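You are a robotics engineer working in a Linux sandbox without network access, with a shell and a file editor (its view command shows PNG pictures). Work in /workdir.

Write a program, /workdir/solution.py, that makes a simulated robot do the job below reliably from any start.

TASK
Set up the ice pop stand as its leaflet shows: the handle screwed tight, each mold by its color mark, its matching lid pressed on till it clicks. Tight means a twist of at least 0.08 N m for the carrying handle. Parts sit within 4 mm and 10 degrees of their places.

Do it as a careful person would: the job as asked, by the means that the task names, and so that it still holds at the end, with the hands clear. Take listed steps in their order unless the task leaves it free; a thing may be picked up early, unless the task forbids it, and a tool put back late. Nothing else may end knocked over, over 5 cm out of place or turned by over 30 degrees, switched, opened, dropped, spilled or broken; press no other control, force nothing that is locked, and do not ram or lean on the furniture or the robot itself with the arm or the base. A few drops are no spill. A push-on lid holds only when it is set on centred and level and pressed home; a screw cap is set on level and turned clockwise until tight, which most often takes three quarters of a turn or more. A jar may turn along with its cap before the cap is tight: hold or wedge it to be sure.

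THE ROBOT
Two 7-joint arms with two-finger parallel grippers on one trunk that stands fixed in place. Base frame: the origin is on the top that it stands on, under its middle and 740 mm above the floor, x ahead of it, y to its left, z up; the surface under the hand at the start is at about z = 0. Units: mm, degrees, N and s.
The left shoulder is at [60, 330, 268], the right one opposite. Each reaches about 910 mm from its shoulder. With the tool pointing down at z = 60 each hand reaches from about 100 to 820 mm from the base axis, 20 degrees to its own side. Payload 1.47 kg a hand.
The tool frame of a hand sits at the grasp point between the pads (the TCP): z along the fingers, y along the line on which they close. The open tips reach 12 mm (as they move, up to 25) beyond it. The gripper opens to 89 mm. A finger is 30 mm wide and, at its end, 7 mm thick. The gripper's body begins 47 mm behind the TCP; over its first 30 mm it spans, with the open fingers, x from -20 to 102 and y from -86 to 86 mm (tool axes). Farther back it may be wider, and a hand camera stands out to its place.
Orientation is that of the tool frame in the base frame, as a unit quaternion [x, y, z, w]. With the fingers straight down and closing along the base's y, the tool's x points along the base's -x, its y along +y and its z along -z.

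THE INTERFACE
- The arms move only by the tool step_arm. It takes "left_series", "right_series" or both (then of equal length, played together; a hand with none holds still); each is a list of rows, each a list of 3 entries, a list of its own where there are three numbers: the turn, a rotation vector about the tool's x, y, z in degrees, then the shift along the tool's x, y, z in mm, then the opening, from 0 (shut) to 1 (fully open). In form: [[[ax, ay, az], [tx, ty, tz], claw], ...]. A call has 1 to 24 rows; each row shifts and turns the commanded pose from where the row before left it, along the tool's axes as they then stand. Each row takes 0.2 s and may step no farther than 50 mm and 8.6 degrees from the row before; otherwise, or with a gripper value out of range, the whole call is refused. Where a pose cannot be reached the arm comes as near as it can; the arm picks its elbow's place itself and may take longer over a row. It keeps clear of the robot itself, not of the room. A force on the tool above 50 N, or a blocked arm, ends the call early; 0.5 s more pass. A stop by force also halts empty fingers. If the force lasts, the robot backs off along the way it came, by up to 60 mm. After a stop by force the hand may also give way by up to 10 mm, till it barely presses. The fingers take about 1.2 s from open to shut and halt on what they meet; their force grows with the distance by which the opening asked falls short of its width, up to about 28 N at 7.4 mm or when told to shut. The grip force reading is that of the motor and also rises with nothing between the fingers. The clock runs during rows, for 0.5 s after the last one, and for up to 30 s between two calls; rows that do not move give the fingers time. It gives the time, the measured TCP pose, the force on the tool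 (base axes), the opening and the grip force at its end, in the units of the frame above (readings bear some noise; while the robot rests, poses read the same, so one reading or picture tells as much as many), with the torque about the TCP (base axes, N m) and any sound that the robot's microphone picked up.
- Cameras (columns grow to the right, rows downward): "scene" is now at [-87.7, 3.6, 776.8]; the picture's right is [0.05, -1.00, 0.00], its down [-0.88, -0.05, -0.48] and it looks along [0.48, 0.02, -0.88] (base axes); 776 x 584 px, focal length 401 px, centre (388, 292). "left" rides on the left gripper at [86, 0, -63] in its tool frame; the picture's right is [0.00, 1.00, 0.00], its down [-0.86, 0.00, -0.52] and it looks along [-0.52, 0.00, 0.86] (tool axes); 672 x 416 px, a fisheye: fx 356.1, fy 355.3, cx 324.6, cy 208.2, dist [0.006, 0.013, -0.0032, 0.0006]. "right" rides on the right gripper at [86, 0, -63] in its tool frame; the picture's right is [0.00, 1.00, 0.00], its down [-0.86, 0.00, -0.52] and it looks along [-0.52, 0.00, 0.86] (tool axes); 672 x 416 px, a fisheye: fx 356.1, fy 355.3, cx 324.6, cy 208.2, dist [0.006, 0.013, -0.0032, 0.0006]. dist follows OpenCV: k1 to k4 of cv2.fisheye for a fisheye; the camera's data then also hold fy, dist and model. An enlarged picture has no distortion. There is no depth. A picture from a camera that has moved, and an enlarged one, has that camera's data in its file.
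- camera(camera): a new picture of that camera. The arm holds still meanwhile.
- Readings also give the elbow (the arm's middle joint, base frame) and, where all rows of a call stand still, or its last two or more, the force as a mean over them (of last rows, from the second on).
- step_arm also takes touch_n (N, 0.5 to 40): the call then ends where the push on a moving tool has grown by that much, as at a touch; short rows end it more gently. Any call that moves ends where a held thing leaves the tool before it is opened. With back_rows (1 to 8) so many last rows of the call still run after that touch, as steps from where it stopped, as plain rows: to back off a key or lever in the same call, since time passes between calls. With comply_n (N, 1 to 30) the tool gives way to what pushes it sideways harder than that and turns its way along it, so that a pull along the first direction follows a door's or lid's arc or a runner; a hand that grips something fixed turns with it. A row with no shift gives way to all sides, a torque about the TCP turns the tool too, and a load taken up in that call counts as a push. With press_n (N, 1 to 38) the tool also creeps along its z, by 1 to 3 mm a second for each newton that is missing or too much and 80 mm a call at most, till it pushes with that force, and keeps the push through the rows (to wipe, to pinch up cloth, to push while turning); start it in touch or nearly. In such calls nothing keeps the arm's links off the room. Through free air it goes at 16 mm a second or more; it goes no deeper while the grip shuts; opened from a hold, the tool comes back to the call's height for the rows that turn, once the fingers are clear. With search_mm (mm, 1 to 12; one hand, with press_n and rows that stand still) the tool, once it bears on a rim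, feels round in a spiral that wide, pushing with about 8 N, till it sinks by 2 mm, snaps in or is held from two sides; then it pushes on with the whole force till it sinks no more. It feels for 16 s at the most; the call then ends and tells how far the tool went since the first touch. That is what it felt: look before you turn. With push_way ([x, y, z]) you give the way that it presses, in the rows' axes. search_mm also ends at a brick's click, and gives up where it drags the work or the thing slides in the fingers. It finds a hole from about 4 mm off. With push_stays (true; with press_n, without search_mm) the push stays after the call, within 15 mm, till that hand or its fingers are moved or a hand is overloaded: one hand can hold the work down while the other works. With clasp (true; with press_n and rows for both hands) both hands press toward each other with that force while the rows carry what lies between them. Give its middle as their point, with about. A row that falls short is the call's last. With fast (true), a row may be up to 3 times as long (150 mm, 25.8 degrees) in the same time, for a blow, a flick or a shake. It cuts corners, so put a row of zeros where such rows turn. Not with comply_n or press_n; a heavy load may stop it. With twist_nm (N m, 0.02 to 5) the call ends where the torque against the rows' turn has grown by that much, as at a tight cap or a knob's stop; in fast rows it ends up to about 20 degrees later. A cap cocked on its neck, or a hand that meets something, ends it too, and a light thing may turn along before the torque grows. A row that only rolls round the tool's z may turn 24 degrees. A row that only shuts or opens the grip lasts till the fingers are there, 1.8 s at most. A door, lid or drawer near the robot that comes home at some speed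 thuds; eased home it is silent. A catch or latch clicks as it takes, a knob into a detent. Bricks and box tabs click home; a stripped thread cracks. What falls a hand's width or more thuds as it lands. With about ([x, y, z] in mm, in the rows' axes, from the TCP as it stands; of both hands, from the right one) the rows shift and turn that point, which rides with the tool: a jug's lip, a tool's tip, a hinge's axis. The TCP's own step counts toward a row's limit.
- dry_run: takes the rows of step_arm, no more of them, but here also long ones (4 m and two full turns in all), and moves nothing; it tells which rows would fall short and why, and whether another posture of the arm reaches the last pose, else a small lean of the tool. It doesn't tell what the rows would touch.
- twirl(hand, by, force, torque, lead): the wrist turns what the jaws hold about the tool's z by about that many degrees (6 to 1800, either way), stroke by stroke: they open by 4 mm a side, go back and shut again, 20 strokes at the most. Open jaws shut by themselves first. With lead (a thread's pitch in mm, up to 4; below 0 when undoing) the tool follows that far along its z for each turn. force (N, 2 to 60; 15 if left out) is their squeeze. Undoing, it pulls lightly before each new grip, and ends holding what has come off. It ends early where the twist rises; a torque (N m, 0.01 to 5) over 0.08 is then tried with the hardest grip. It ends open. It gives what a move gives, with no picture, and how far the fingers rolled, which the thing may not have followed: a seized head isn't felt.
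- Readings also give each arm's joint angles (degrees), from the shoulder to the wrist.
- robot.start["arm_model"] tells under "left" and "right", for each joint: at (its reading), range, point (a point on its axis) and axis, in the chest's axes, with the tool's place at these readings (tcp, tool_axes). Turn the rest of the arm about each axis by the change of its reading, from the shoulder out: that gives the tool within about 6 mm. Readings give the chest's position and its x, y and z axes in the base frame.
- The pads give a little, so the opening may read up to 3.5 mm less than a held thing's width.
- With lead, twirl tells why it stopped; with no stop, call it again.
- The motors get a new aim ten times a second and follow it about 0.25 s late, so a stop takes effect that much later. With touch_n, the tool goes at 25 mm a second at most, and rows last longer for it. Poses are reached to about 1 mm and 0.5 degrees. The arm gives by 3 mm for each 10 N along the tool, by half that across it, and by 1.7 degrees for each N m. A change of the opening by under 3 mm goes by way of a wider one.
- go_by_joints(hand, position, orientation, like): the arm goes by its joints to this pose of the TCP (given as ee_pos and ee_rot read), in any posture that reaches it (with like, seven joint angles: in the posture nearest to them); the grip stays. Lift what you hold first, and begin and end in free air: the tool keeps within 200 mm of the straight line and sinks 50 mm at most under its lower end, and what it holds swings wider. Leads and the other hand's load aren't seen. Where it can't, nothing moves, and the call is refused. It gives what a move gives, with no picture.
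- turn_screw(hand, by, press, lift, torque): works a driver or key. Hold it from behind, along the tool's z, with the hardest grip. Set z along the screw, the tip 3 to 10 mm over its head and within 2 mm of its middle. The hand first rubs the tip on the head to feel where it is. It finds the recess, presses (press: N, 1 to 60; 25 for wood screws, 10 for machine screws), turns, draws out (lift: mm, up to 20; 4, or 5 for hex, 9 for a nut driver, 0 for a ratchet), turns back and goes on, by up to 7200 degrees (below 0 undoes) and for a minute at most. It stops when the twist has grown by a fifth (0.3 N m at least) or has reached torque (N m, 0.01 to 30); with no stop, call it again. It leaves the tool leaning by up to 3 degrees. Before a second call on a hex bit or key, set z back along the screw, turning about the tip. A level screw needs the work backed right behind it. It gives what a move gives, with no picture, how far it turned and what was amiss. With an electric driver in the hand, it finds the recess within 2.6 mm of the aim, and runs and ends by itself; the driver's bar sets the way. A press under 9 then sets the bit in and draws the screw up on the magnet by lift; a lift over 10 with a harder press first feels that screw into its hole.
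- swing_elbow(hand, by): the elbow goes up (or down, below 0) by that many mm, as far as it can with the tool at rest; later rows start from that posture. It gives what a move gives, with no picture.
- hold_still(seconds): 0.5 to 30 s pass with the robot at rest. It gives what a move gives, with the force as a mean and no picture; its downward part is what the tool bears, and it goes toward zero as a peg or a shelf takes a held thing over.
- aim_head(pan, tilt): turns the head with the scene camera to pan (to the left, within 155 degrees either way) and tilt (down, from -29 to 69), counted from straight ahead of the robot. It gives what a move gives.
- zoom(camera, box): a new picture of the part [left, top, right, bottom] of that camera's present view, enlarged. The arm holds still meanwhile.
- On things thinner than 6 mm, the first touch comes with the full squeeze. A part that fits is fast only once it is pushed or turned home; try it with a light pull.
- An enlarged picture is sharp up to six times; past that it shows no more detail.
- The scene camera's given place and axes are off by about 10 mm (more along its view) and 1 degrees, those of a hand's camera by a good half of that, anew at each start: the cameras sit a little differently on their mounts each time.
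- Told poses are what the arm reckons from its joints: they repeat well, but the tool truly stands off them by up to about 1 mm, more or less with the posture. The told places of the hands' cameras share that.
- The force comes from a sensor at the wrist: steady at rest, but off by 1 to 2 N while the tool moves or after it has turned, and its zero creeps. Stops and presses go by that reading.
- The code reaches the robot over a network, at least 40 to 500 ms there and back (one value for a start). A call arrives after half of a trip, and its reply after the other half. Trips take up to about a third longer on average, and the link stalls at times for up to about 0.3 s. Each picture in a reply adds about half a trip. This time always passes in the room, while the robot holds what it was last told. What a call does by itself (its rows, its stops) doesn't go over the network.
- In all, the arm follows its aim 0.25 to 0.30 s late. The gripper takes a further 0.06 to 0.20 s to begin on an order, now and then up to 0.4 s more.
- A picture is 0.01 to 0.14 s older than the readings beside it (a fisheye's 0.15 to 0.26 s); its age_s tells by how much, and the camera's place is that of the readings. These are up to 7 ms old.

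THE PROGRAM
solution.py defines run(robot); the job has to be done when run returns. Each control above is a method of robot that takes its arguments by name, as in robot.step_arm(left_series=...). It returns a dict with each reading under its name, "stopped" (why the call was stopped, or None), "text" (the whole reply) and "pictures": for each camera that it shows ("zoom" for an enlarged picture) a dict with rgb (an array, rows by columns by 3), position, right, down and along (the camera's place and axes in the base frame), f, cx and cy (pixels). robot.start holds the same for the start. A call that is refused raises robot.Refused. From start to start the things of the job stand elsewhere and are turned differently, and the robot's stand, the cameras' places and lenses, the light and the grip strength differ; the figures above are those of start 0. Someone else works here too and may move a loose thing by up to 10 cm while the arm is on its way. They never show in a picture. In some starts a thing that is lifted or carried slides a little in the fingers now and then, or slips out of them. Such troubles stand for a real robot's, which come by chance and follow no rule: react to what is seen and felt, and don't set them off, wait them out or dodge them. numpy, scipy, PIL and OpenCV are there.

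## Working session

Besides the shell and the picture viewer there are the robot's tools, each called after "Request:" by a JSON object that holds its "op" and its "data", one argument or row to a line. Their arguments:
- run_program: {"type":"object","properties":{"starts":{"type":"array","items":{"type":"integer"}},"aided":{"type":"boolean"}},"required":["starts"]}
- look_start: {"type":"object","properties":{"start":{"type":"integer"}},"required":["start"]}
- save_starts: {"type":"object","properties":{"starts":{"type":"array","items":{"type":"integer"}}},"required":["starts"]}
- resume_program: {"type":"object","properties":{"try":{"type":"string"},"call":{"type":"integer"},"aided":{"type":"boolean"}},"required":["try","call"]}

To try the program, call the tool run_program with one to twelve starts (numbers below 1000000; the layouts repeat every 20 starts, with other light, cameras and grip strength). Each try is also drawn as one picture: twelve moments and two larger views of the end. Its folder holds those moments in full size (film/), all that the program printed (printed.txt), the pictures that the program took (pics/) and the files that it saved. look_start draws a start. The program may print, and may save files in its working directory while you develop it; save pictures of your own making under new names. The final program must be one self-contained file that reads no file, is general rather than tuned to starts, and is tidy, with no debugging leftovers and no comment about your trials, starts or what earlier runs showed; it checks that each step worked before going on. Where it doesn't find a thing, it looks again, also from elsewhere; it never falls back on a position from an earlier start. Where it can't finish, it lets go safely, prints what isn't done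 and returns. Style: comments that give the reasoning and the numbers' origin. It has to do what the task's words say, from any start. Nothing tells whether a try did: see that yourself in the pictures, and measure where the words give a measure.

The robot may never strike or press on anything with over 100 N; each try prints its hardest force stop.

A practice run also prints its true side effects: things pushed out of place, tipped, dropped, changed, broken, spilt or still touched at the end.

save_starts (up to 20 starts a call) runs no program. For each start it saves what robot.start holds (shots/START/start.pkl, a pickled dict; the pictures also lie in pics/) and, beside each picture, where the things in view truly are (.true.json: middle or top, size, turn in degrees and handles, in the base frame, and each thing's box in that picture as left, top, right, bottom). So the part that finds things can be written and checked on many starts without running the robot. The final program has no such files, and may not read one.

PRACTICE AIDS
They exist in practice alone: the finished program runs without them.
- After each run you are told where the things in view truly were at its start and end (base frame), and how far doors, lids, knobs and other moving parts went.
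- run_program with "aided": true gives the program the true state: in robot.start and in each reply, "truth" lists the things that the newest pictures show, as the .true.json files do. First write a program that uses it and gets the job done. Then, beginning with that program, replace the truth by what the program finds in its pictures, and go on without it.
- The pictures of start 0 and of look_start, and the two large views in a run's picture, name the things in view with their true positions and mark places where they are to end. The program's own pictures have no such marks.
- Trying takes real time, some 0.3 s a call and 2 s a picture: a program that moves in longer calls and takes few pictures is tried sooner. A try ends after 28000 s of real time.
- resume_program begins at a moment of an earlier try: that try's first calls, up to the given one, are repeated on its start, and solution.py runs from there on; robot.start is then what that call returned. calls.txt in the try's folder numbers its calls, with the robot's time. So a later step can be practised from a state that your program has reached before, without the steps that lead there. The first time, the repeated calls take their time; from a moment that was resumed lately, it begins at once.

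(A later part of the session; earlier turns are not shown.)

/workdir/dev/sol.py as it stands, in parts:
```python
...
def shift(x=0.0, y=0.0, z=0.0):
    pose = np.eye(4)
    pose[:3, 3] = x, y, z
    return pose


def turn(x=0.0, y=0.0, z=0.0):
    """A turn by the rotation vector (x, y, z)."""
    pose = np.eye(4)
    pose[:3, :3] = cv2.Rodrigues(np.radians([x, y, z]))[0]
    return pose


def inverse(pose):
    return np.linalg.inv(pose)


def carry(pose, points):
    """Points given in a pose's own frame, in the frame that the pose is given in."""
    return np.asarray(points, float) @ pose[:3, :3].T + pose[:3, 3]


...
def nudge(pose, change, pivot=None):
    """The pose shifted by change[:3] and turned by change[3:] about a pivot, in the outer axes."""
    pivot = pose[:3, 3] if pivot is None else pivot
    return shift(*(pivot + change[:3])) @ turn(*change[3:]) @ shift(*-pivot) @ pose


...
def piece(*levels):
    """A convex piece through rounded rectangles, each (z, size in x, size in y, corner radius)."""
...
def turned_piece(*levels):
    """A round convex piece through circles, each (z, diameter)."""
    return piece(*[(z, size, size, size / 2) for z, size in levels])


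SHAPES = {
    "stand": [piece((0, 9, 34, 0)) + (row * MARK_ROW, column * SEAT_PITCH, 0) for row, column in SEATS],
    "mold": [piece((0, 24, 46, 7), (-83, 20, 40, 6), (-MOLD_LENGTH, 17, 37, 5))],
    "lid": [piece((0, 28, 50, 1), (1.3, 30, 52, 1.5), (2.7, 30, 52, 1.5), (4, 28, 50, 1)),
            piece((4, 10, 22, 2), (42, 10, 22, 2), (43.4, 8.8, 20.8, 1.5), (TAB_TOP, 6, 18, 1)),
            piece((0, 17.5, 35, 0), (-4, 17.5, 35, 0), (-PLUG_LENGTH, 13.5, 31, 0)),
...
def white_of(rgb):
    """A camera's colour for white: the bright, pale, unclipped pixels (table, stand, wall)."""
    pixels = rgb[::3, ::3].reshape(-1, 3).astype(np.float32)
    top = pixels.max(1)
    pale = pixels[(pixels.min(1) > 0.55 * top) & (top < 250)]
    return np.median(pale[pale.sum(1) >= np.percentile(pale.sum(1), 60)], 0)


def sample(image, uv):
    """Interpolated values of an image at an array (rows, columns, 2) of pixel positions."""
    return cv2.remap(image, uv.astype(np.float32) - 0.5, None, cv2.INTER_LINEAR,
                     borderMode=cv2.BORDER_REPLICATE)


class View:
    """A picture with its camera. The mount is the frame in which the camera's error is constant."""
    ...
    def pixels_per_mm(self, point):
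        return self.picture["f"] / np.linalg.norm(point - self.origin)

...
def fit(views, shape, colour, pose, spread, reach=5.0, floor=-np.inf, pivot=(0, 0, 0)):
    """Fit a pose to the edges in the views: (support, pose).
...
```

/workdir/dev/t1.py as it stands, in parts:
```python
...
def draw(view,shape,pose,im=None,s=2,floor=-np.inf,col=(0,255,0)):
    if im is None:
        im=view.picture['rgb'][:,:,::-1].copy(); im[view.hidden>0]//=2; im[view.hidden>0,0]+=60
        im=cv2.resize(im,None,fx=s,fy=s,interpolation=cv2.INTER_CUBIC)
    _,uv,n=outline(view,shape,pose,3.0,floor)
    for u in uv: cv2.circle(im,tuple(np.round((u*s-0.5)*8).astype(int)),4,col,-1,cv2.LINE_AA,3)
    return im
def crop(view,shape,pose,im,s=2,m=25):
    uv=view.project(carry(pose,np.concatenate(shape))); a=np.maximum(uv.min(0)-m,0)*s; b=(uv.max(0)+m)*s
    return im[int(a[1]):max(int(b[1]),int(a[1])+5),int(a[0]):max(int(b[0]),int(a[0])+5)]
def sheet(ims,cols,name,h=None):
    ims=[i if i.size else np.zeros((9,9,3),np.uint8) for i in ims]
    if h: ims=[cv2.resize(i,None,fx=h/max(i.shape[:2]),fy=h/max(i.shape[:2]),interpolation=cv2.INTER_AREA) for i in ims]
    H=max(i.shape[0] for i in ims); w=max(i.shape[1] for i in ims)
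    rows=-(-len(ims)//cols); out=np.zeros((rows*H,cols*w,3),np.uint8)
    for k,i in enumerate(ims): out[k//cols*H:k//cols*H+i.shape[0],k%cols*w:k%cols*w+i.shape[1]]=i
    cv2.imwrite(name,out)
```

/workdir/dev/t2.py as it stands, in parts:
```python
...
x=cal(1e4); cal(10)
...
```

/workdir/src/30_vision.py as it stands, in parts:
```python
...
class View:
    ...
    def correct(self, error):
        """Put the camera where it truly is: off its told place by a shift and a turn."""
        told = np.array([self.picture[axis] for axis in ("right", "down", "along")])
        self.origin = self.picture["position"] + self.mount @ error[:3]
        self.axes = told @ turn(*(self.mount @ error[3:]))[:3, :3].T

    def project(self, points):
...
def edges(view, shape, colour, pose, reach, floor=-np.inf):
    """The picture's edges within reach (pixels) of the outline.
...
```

View /workdir/pics/a.png

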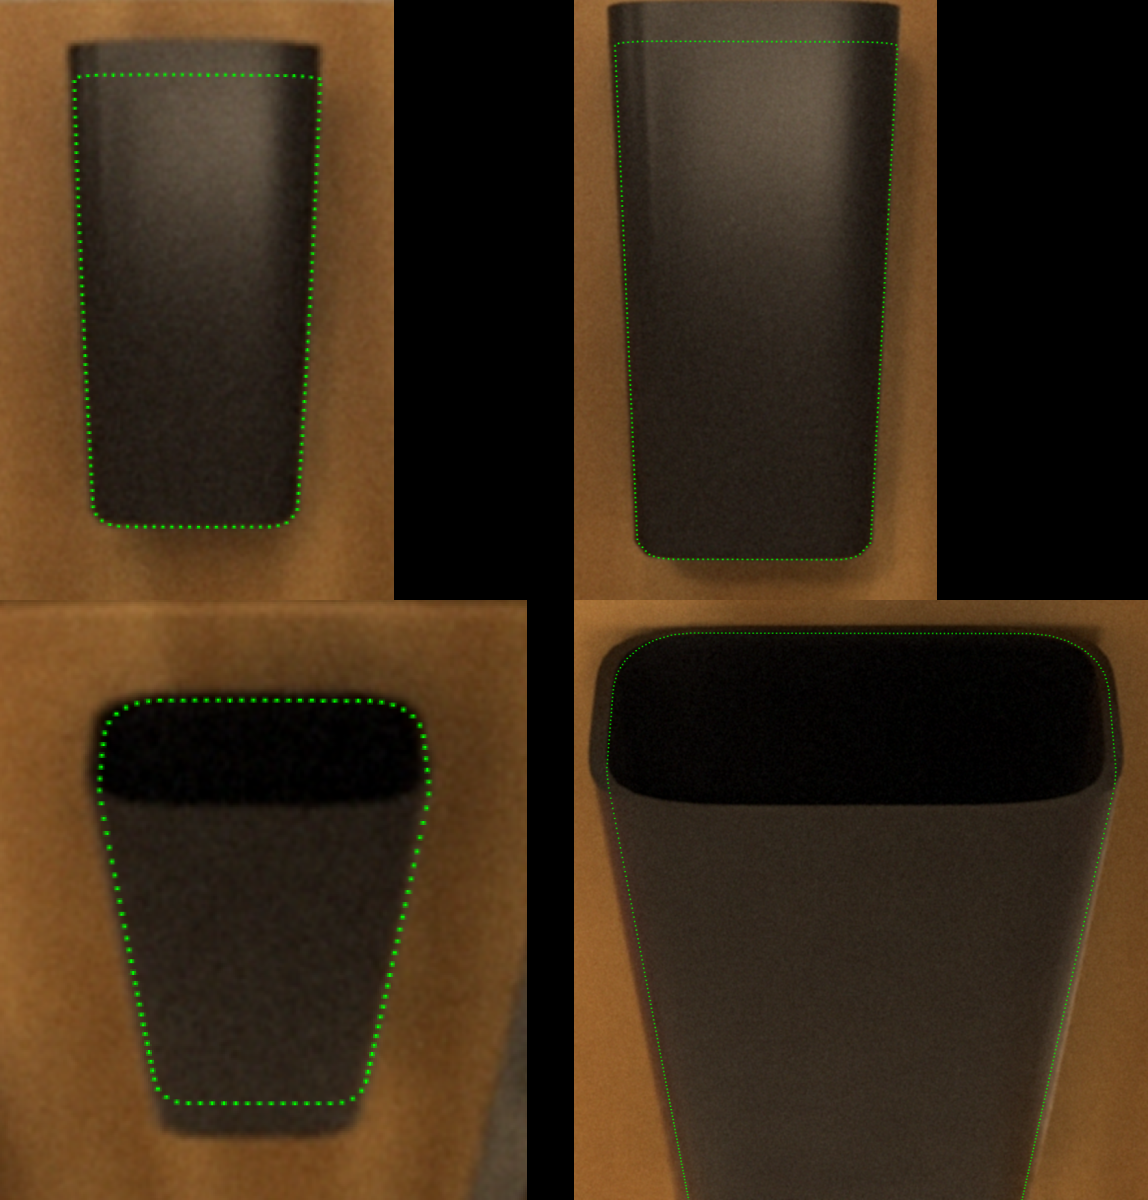

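View /workdir/pics/b.png

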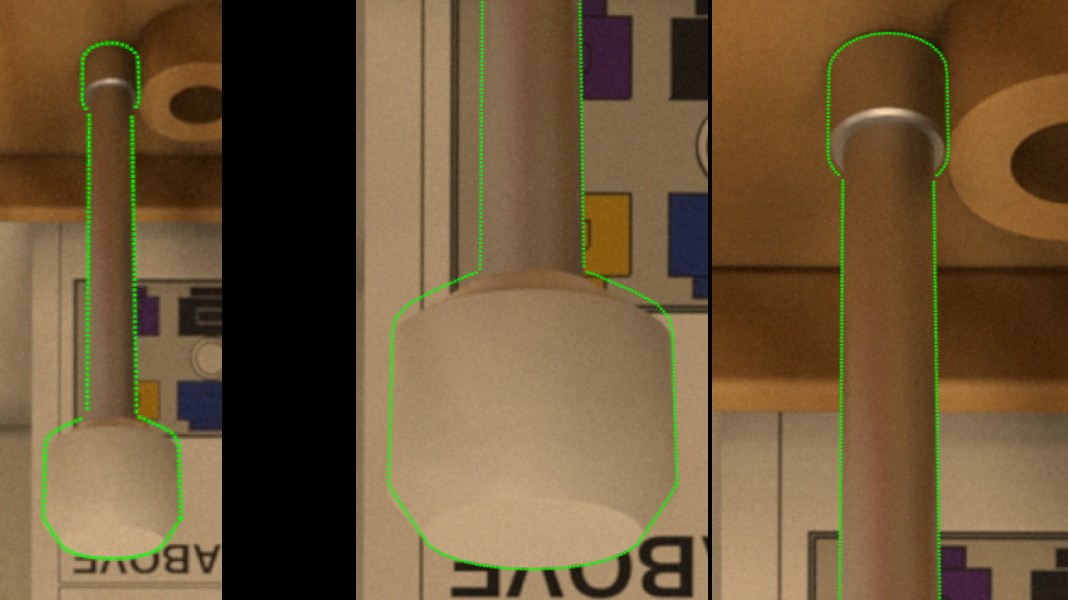

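```bash
cd /workdir && python3 dev/t2.py 2>&1 | tail -12; python3 -c "
import pickle;print(pickle.load(open('dev/cal6.pkl','rb')))"
cat > dev/t4.py <<'EOF'
from t1 import *
L=pickle.load(open('runs/005_start6/log.pkl','rb')); c0=pickle.load(open('dev/cal6b.pkl','rb'))
w=white_of(L[0]['rgb'])
V=[View(p,p['right_T'][:3,:3],w,c0) for p in L]
M=[v for v in V if v.picture['tag'] in('mold','moldz')]
def shape(x): return [piece((0,x[0],x[1],x[2]),(-x[6],x[3],x[4],x[5]))]
pose=shift(286,-170,21)@turn(y=-90+1.3)@shift(z=42.5)
ims=[crop(v,SHAPES['mold'],pose,draw(v,SHAPES['mold'],pose,s=2),s=2,m=45) for v in M]
sheet(ims,4,'pics/a.png',h=450)
for v in M:
    s,P=fit([v],SHAPES['mold'],'black',pose,[10,10,10,.01,.01,5]); print(s,P[:3,3]-pose[:3,3],v.origin,v.axes[2])
EOF
python3 dev/t4.py
```

```text
0.74 [302.95  -6.51  39.06] [-0.04  0.57 -0.35] 0.08
0.93 [302.12  -7.5   38.96] [-0.23  0.45 -0.04] 0.08
0.93 [302.88  -7.58  39.23] [-0.33 -0.01 -0.17] 0.09
0.95 [302.83  -6.36  38.66] [-0.13  0.01 -0.03] 0.09
[302.75  -6.99  37.77  -0.31] [-5.61 -1.53  2.65  0.01 -0.19  0.15] [67.3  51.59 34.56  8.56] [100. 100.] 0.25016601819330564
[[ 0.26 -0.07 -0.03 -0.24 -0.04  0.22 -0.16  0.12]
 [ 0.29 -0.07 -0.01 -0.8  -0.75 -0.05  0.22  0.07]
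 [ 0.   -0.37  0.19  0.85 -0.16  1.06 -0.1   0.02]]
[302.76  -7.02  37.95  -0.3 ] [-5.76 -1.57  2.17  0.01 -0.13  0.14] [67.64 51.88 34.71  8.6 ] [ 99.42 101.17] 0.24840255502230194
[[ 0.23 -0.08 -0.02 -0.24 -0.07  0.24 -0.11  0.12]
 [ 0.27 -0.1  -0.02 -0.83 -0.79 -0.07  0.25  0.11]
 [-0.04 -0.33  0.15  0.89 -0.11  0.96 -0.12  0.05]]
(array([ 3.02855002e+02, -6.89132714e+00,  3.75386596e+01, -4.75335768e-02,
        6.64624733e+01,  5.08235408e+01]), array([-6.91018685, -2.44738573,  5.81839667, -0.15160856, -0.37579655,
       -0.16100529]))
0.7848101265822784 [ 1.67  0.41 -1.6 ] [ 288.98 -171.81  217.59] [-0.  0. -1.]
0.45535714285714285 [0.2  0.18 5.63] [ 288.88 -171.81  217.69] [-0.  0. -1.]
0.5775862068965517 [ 1.49  0.06 -2.5 ] [ 115.56 -170.37  168.75] [ 0.77 -0.01 -0.64]
0.3197969543147208 [ 4.99  1.04 -5.85] [ 115.56 -170.37  168.95] [ 0.77 -0.01 -0.64]
```

```bash
cd /workdir && cat >> src/30_vision.py <<'EOF'
def calibrate(views, stands, free):
    """A camera's error from views of the stand's marks: (error, stand pose, miss in pixels).

    stands holds the stand as each view alone shows it; free is how far (mm, degrees) the stand
    may truly be from the first of them.
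    """
    matches = []
    for view, stand in zip(views, stands):
        points, normals, found, clear = edges(view, SHAPES["stand"], "any", stand[0], 2.0)
        good = clear > 0.3
        matches.append((carry(inverse(stand[0]), points[good]), normals[good], found[good]))
    return matches


EOF
cat > dev/t4.py <<'EOF'
from t1 import *
L=pickle.load(open('runs/005_start6/log.pkl','rb')); c0=pickle.load(open('dev/cal6b.pkl','rb'))
w=white_of(L[0]['rgb'])
V=[View(p,p['right_T'][:3,:3],w,c0) for p in L]
S=[v for v in V if v.picture['tag']=='stand']
stand=shift(303,-7,37)
def cal(S,zs=0.5,nu=0.5):
    M=[]
    for v in S:
        v.correct(c0)
        s,P=fit([v],SHAPES['stand'],'any',stand,[10,10,10,3,3,3])
        pts,n,f,c=edges(v,SHAPES['stand'],'any',P,2); g=c>0.3
        M.append((carry(inverse(P),pts[g]),n[g],f[g]))
    def res(x):
        P=shift(*x[:3])@turn(z=x[3]); out=[]
        for i,(v,(q,n,f)) in enumerate(zip(S,M)):
            v.correct(x[4:10]); out.append(((v.project(carry(P,q)+x[10+3*i:13+3*i])-f)*n).sum(1)/2)
        return np.r_[np.concatenate(out),x[10:]/nu,(x[2]-37)/zs,x[4:7]/6,x[7:10]/0.6]
    r=least_squares(res,np.r_[303,-7,37,0,np.zeros(6+3*len(S))],loss='soft_l1',f_scale=1.0); x=r.x
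    C=np.linalg.inv(r.jac.T@r.jac)
    print(x[:4],x[4:10],'sd',np.sqrt(np.diag(C))[4:10]); 
    return x
x=cal(S); print(x[10:].reshape(-1,3).T); cal(S,10); cal(S[:4]); cal([S[i] for i in (0,3,4)]);cal([S[i] for i in (1,2,4,7)]); cal([S[i] for i in (0,5)])
pickle.dump(x[4:10],open('dev/cal6c.pkl','wb'))
for v in V: v.correct(x[4:10])
M=[v for v in V if v.picture['tag'] in('mold','moldz')]
pose=shift(286,-170,21)@turn(y=-90+1.3)@shift(z=42.5)
ims=[crop(v,SHAPES['mold'],pose,draw(v,SHAPES['mold'],pose,s=2),s=2,m=45) for v in M]
sheet([ims[1],ims[3]],4,'pics/a.png',h=650)
for v in M:
    s,P=fit([v],SHAPES['mold'],'black',pose,[10,10,10,.01,.01,5]); print(s,P[:3,3]-pose[:3,3],v.origin,v.axes[2])
EOF
python3 - <<'EOF'
s=open('/workdir/src/30_vision.py').read()
s=s[:s.index('def calibrate')]
open('/workdir/src/30_vision.py','w').write(s)
EOF
python3 dev/t4.py
```

```text
[302.82  -6.96  37.26  -0.24] [-8.5  -1.61  7.3   0.01 -0.15  0.07] sd [0.55 0.8  0.64 0.13 0.13 0.34]
[[-0.42  0.17  0.06  0.24 -0.03 -0.11  0.15 -0.12]
 [-0.2   0.1   0.    0.63  0.51 -0.06 -0.21 -0.68]
 [ 0.11  0.32 -0.02 -0.49  0.37 -0.01 -0.04 -0.03]]
[302.79  -6.97  37.84  -0.23] [-8.41 -1.64  6.72  0.01 -0.13  0.06] sd [0.54 0.8  0.85 0.13 0.13 0.34]
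[303.04  -6.97  37.08  -0.21] [-8.75 -1.05  7.46  0.11 -0.18  0.12] sd [0.86 1.17 0.79 0.21 0.2  0.49]
[302.76  -6.67  37.1   -0.04] [-9.44 -1.22  7.    0.16  0.01 -0.13] sd [0.98 1.26 0.92 0.24 0.23 0.51]
[302.94  -6.78  37.21  -0.24] [-8.31 -1.55  7.4  -0.02 -0.12  0.05] sd [0.63 1.26 0.77 0.16 0.15 0.45]
[302.57  -7.13  37.05  -0.17] [-9.08 -1.57  7.3   0.03 -0.08  0.02] sd [2.18 1.73 1.39 0.43 0.5  0.54]
0.7484276729559748 [ 1.35  0.49 -6.43] [ 289.   -171.88  212.12] [-0.  0. -1.]
0.4642857142857143 [0.05 0.22 0.15] [ 288.9  -171.88  212.22] [-0.  0. -1.]
0.6991150442477876 [11.56  0.14 -8.55] [ 119.82 -170.48  165.31] [ 0.77 -0.01 -0.64]
0.33248730964467005 [ 9.1   1.05 -9.4 ] [ 119.82 -170.48  165.51] [ 0.77 -0.01 -0.64]
```

View /workdir/pics/a.png

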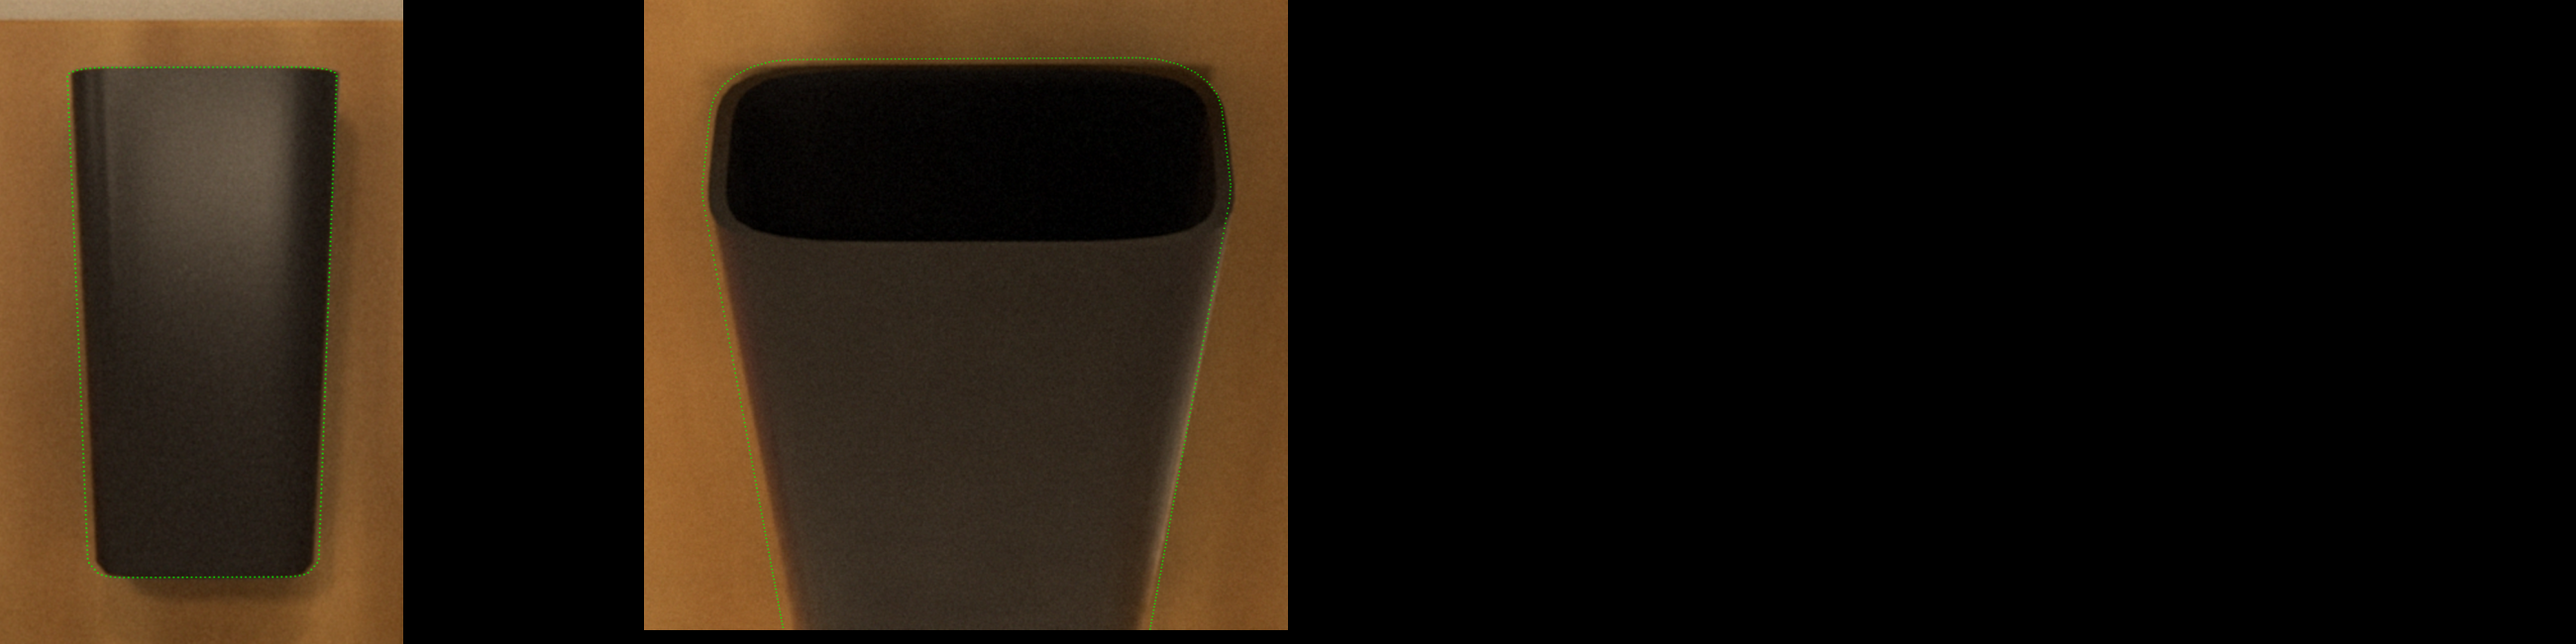

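```bash
cd /workdir && cat > dev/dimfit.py <<'EOF'
from t1 import *
def sdist(poly,uv):
    a=poly; b=np.roll(poly,-1,0); e=b-a; l=np.hypot(*e.T); k=l>1e-6; a,e,l=a[k],e[k],l[k]
    off=uv[:,None]-a; return -((e[:,0]*off[...,1]-e[:,1]*off[...,0])/l).min(1)
def dimfit(views,shape,p0,ps,colour,poses,spread,reach=2.5,floor=-np.inf):
    n=len(p0); x=np.r_[p0,np.zeros(6*len(poses))]
    for it in range(6):
        F=[]
        for g,(vs,P) in enumerate(zip(views,poses)):
            for v in vs:
                Q=nudge(P,x[n+6*g:n+6*g+6]); r=max(2,reach*(1,1,.6,.4,.3,.3)[it]*v.pixels_per_mm(Q[:3,3]))
                pts,nn,f,c=edges(v,shape(x[:n]),colour,Q,r,floor); F.append((g,v,f[c>.3]))
        def res(x):
            out=[]
            for g,v,f in F:
                Q=nudge(poses[g],x[n+6*g:n+6*g+6]); d=[]
                for pc in shape(x[:n]):
                    uv=v.project(carry(Q,pc)); h=cv2.convexHull(uv.astype(np.float32),returnPoints=False).ravel(); d.append(sdist(uv[h],f))
                out.append(np.min(d,0)/2)
            return np.r_[np.concatenate(out),(x[:n]-p0)/ps,x[n:]/np.tile(spread,len(poses))]
        r=least_squares(res,x,loss='cauchy',diff_step=None,x_scale=1.0); x=r.x
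    print('dims',x[:n],'pose',x[n:],'rms',np.median(np.abs(r.fun))*2)
    return x[:n],[nudge(P,x[n+6*g:n+6*g+6]) for g,P in enumerate(poses)]
EOF
cat > dev/t5.py <<'EOF'
from dimfit import *
L=pickle.load(open('runs/005_start6/log.pkl','rb')); c0=pickle.load(open('dev/cal6c.pkl','rb'))
w=white_of(L[0]['rgb'])
V=[View(p,p['right_T'][:3,:3],w,c0) for p in L]
M=[v for v in V if v.picture['tag'] in('moldz',)]
def shape(x): return [piece((0,x[0],x[1],x[2]),(-85+x[6],x[3],x[4],x[5]),(-85,x[3]-2*x[7],x[4]-2*x[7],max(x[5]-x[7],.1)))]
pose=shift(286,-170,21)@turn(y=-90+2)@shift(z=42.5)
d,(P,)=dimfit([M],shape,np.array([24,46,7,18,38,5,3,2.]),np.array([.2,.2,2,2,2,2,2,2]),'black',[pose],[1,1,1,.5,.7,1])
ims=[crop(v,shape(d),P,draw(v,shape(d),P,s=2),s=2,m=25) for v in M]
H=[v for v in V if v.picture['tag'] in('hz',)]
def hs(x): return [turned_piece((0,x[0]),(x[1]-1,x[0]),(x[1],x[0]-2)),turned_piece((15,x[2]),(118,x[2])),turned_piece((x[3],x[4]),(x[5],32),(x[6],32),(143,x[7]))]
d,(P,)=dimfit([H],hs,np.array([16,15,12,115,20,119,137,24.]),2,None,[shift(466,-192,10)],[1,1,.3,.1,.1,.01],reach=2)
ims+=[crop(v,hs(d),P,draw(v,hs(d),P,s=2),s=2,m=25) for v in H[1:]]
sheet(ims,4,'pics/a.png',h=450)
EOF
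python3 dev/t5.py
```

```text
dims [21.96 46.05  9.27 18.05 34.79  9.56  3.09 -0.39] pose [-0.08  0.59  0.6   0.85  0.44  0.22] rms 1.0126527463390835
dims [ 16.22  13.63  12.07 116.62  25.42 121.   137.89  24.3 ] pose [ 0.86  0.01  0.21  0.06  0.14 -0.  ] rms 0.41665464063954916
```

View /workdir/pics/a.png

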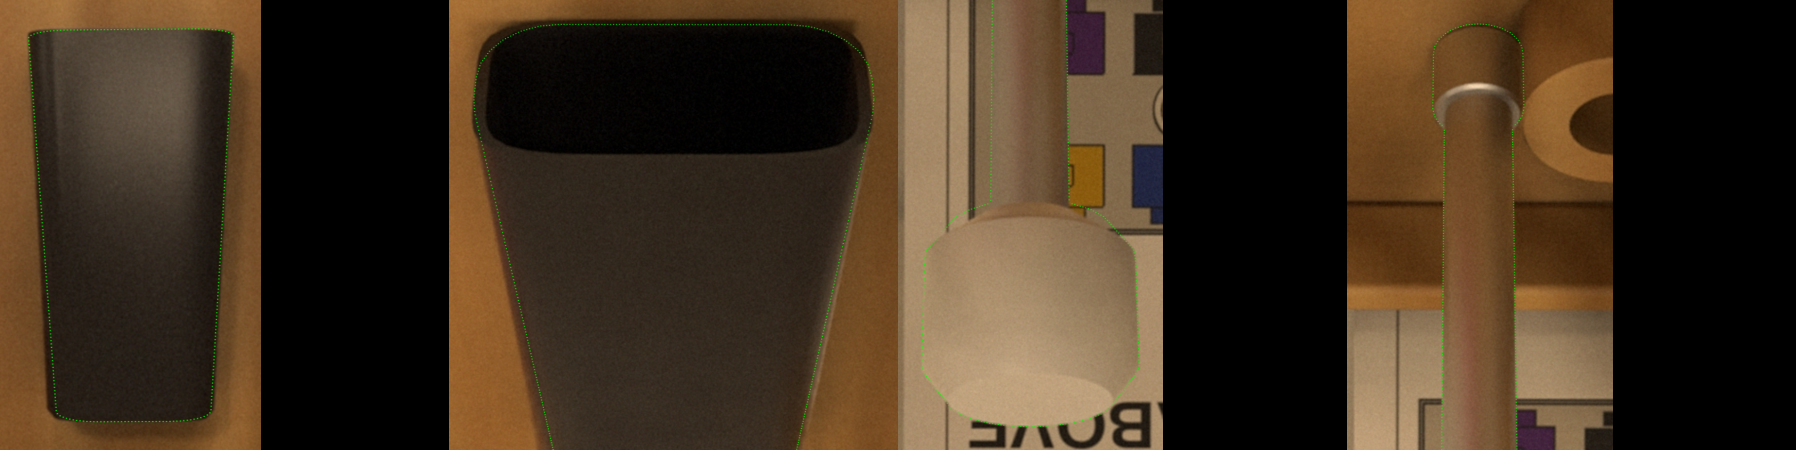

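```bash
cd /workdir && cat > dev/t5.py <<'EOF'
from dimfit import *
import rect
L=pickle.load(open('runs/005_start6/log.pkl','rb')); c0=pickle.load(open('dev/cal6c.pkl','rb'))
w=white_of(L[0]['rgb'])
V=[View(p,p['right_T'][:3,:3],w,c0) for p in L]
M=[v for v in V if v.picture['tag'] in('moldz',)]
pose=shift(286,-170,21)@turn(y=-90+1.5)@shift(z=42.5)
def rectv(v,P,ur,vr,s):
    u=np.arange(*ur,1/s); t=np.arange(*vr,1/s); U,T=np.meshgrid(u,t); return U,T
v=M[0]; s=8
U,T=rectv(v,pose,(-30,30),(-92,6),s)
im=sample(v.image,v.project(carry(pose,np.stack([0*U+3,U,T],-1))))
a=(np.clip(im,0,1)**.55*255).astype(np.uint8)[:,:,::-1].copy()
for y in range(-25,26,5): cv2.line(a,(int((y+30)*s),0),(int((y+30)*s),25),(0,255,0))
for z in (-85,-80,-60,-40,-20,0): cv2.line(a,(0,int((z+92)*s)),(40,int((z+92)*s)),(0,255,0))
def shape(x): return [piece((0,x[0],x[1],x[2]),(-85+x[6],x[3],x[4],x[5]),(-85,x[3]-2*x[7],x[4]-2*x[7],max(x[5]-x[7],.1)))]
v=M[1]; s=14
U,T=rectv(v,pose,(-28,28),(-16,16),s)
im=sample(v.image,v.project(carry(pose,np.stack([-T,U,0*U],-1))))
b=(np.clip(im,0,1)**.5*255).astype(np.uint8)[:,:,::-1].copy()
for p in piece((0,24,46,7)): cv2.circle(b,(int((p[1]+28)*s),int((-p[0]+16)*s)),2,(0,255,0),-1)
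sheet([a,b],2,'pics/a.png')
d,(P,)=dimfit([M[:1]],shape,np.array([24,46,7,18,38,5,3,2.]),np.array([.1,.1,.1,.1,2,1,2,2]),None,[pose],[1,1,1,.1,.1,1],reach=1.5)
EOF
python3 dev/t5.py
```

```text
dims [24.   45.36  7.   18.   37.45  5.38  2.14  1.67] pose [ 0.19  0.49  0.87 -0.   -0.01 -0.15] rms 0.09870431139087854
```

View /workdir/pics/a.png

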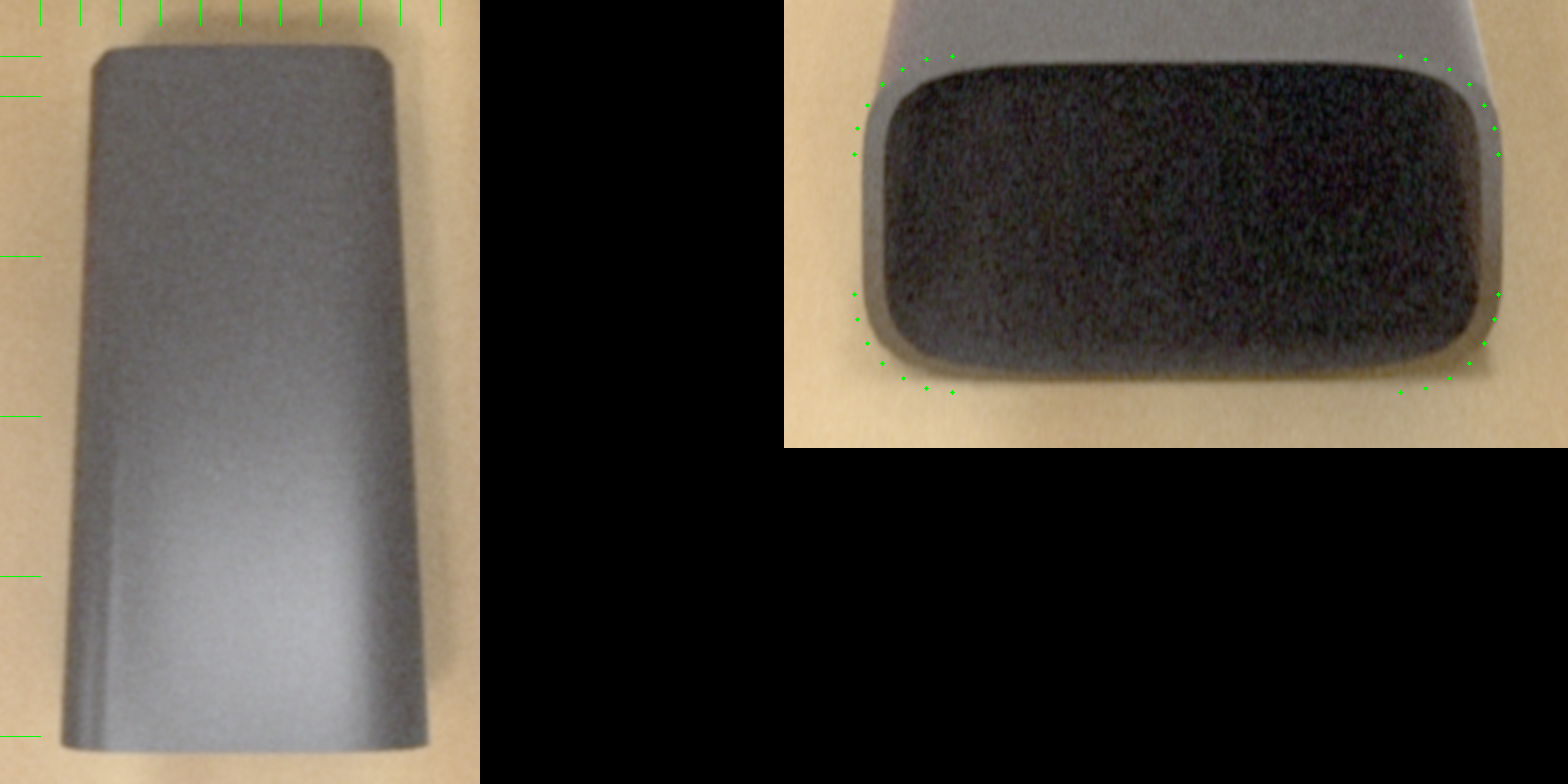

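```bash
cd /workdir
python3 - <<'EOF'
import pickle,numpy as np
np.set_printoptions(precision=2, suppress=True, linewidth=200)
for n in (0,7):
  s=pickle.load(open(f'/workdir/shots/{n}/start.pkl','rb'))
  for h in('left','right'):
    m=s['arm_model'][h]
    if n==0 and h=='left':
        for k,v in m.items(): print(k,np.array(v).tolist())
    print(h,s[h+'_joint angles'],s[h+'_ee_pos'],s[h+'_elbow'])
print([k for k in s.keys()])
print(s['head pan, tilt'] if 'head pan, tilt' in s else '')
print({k:v for k,v in s['pictures']['left'].items() if k!='rgb'})
EOF
cat runs/006_start6/printed.txt | tail -12 | cut -c1-700
```

```text
at [39.06, -15.11, -14.41, 125.01, -3.96, 69.59, -153.47]
range [[-175.0, 175.0], [-116.0, 118.0], [-175.0, 175.0], [-3.0, 181.0], [-175.0, 175.0], [-95.0, 178.0], [-175.0, 175.0]]
point [[60.0, 330.0, 0.0], [60.0, 330.0, 0.0], [0.7, 378.1, 282.9], [47.1, 357.3, 296.2], [360.9, 206.8, 249.8], [360.9, 206.8, 249.8], [429.1, 172.8, 152.9]]
axis [[0.0, 0.0, -1.0], [0.6301, 0.7765, 0.0], [0.2024, -0.1642, -0.9654], [0.4237, 0.9035, -0.0649], [-0.8392, 0.4185, 0.3471], [0.4463, 0.8949, 0.0], [-0.0014, 0.0008, 1.0]]
slides [False, False, False, False, False, False, False]
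tcp [429.3, 172.7, 3.1]
tool_axes [[-1.0, -0.0004, -0.0014], [-0.0004, 1.0, -0.0008], [0.0014, -0.0008, -1.0]]
left [39.1, -15.1, -14.4, 125.0, -4.0, 69.6, -153.5] [429.2, 173.0, 271.2] [46.9, 357.0, 564.1]
right [58.7, -28.0, -21.6, 122.2, -10.0, 84.1, -139.6] [359.5, -155.4, 344.1] [27.9, -421.1, 550.0]
left [59.8, -40.7, -23.4, 126.4, -15.0, 91.9, -138.9] [326.9, 216.3, 360.3] [0.1, 474.0, 521.0]
right [36.8, -9.1, 3.3, 117.7, 0.6, 71.4, -140.1] [388.4, -50.9, 282.7] [63.0, -323.9, 565.9]
['stopped', 'text', 't', 'left_ee_pos', 'left_ee_rot', 'left_wrist_force', 'left_ft_torque', 'left_grip_width', 'left_grip_force', 'left_joint angles', 'left_elbow', 'right_ee_pos', 'right_ee_rot', 'right_wrist_force', 'right_ft_torque', 'right_grip_width', 'right_grip_force', 'right_joint angles', 'right_elbow', 'chest position', 'chest axes', 'head pan, tilt', 'pictures', 'arm_model']
[9.1, 62.4]
{'position': array([240.6, 216.7, 424.2]), 'right': array([-0.,  1., -0.]), 'down': array([0.86, 0.  , 0.52]), 'along': array([ 0.52,  0.  , -0.86]), 'f': 356.1, 'cx': 324.6, 'cy': 208.2, 'fy': 355.3, 'dist': array([ 0.01,  0.01, -0.  ,  0.  ]), 'model': 'fisheye', 'age_s': 0.173}
   | t: 17.3 | right_ee_pos: [465.3, -192.0, 259.7] | right_ee_rot: [0.706, 0.708, 0.001, 0.001] | right_wrist_force: [-0.4, 0.3, -2.0] | right_mean force: [-0.36, 0.32, -1.98] | right_ft_torque: [-0.04, -0.08, -0.01] | right_grip_width: 32.1 | right_grip_force: 27.7 | right_joint angles: [42.2, -9.8, -21.9, 121.5, -4.0, 67.7, -68.1]
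right t 19.4 pos [303.2, -6.3, 260.2] err [ 0.7  0.2 -0.2] [-0.08 -0.08  0.16] F [-0.3, 0.4, -1.8] q [57.3, -13.5, -3.8, 125.7, -1.1, 67.8, -35.9] w 32.1 
right t 20.9 pos [303.5, -7.6, 200.1] err [-0.6  0.5 -0.1] [-0.08 -0.08  0.16] F [-0.6, 0.2, -1.5] q [56.7, -10.6, -3.5, 133.1, -0.9, 57.5, -36.2] w 32.1 
right t 21.8 pos [303.5, -6.4, 199.2] err [0.6 0.5 0.8] [-0.08 -0.08  0.16] F [-0.3, 0.4, -1.4] q [56.7, -10.4, -3.5, 133.0, -0.9, 57.4, -36.1] w 32.1 
left t 26.0 pos [175.7, -7.3, 172.0] err [-1.31 -0.3   1.33] [ 0.15 -0.03 -0.29] F [0.1, 0.3, -0.2] q [43.3, -25.7, 43.9, 151.2, -22.5, 46.7, -79.7] w 88.8 
right t 28.0 pos [303.0, -6.7, 193.4] err [  0.3   0.  -18.4] [0.24 0.08 0.  ] F [0.1, 0.2, 0.1] q [56.6, -10.0, -3.5, 133.7, -0.4, 56.4, -36.7] w 32.1 stopped in row 6 (right hand): the force on the tool changed by as much as was asked; the commanded pose now lies on the row's line, as far along as the tool got
   | t: 28.0 | right_ee_pos: [303.0, -6.7, 193.4] | right_ee_rot: [0.707, 0.707, -0.001, -0.002] | right_wrist_force: [0.1, 0.2, 0.1] | right_ft_torque: [-0.03, 0.02, 0.01] | right_grip_width: 32.1 | right_grip_force: 27.9 | right_joint angles: [56.6, -10.0, -3.5, 133.7, -0.4, 56.4, -36.7] | right joints allow a turn about the tool's z of: [210.0, -140.0] | stopped in row 6 (right hand): the force on the tool changed by as much as was asked; the commanded pose now lies on the row's line, as far along as the tool got
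   | t: 45.5 | right_ee_pos: [303.9, -5.1, 190.2] | right_ee_rot: [0.711, 0.703, 0.0, 0.0] | right_wrist_force: [0.3, -0.5, 7.8] | right_mean force: [-0.12, 0.22, 7.01] | right_ft_torque: [-0.06, 0.01, 0.02] | right_grip_width: 31.6 | right_grip_force: 27.8 | right_joint angles: [55.5, -9.5, -2.2, 133.7, -0.5, 55.8, -35.9] | right joints allow a turn about the tool's z of: [210.0, -140.0] | the right tool went since the first touch: [0.5, 0.7, -3.1]
   | t: 88.7 | right_ee_pos: [303.1, -6.5, 179.7] | right_ee_rot: [-0.705, 0.709, 0.003, 0.004] | right_wrist_force: [-0.1, -0.1, -0.2] | right_mean force: [-0.11, 0.03, -0.22] | right_ft_torque: [0.0, 0.0, -0.01] | right_grip_width: 47.5 | right_grip_force: 0.2 | right_joint angles: [24.7, -10.5, 27.4, 135.4, 6.3, 53.6, 138.3] | fingers rolled: 720.0 | strokes: 5
   | t: 136.2 | right_ee_pos: [303.0, -7.5, 179.2] | right_ee_rot: [0.934, 0.357, 0.002, -0.004] | right_wrist_force: [-0.3, 0.2, -0.6] | right_mean force: [-0.23, 0.24, -0.56] | right_ft_torque: [-0.02, -0.04, 0.01] | right_grip_width: 47.5 | right_grip_force: 0.1 | right_joint angles: [31.4, -10.0, 20.9, 135.6, 4.7, 53.5, 7.4] | fingers rolled: 382.0 | strokes: 5 | stopped: the twist at the wrist rose to the torque asked for
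right grip 0.65 t 137.5 57.5 0.2 [-0.2, 0.2, -0.5] [303.0, -7.5, 179.2] 
right t 138.6 pos [303.2, -7.6, 239.4] err [ 0.08  0.21 -0.2 ] [-0. -0.  0.] F [-0.1, 0.5, -0.4] q [31.3, -14.2, 20.0, 129.1, 5.6, 63.9, 6.5] w 57.5 
```

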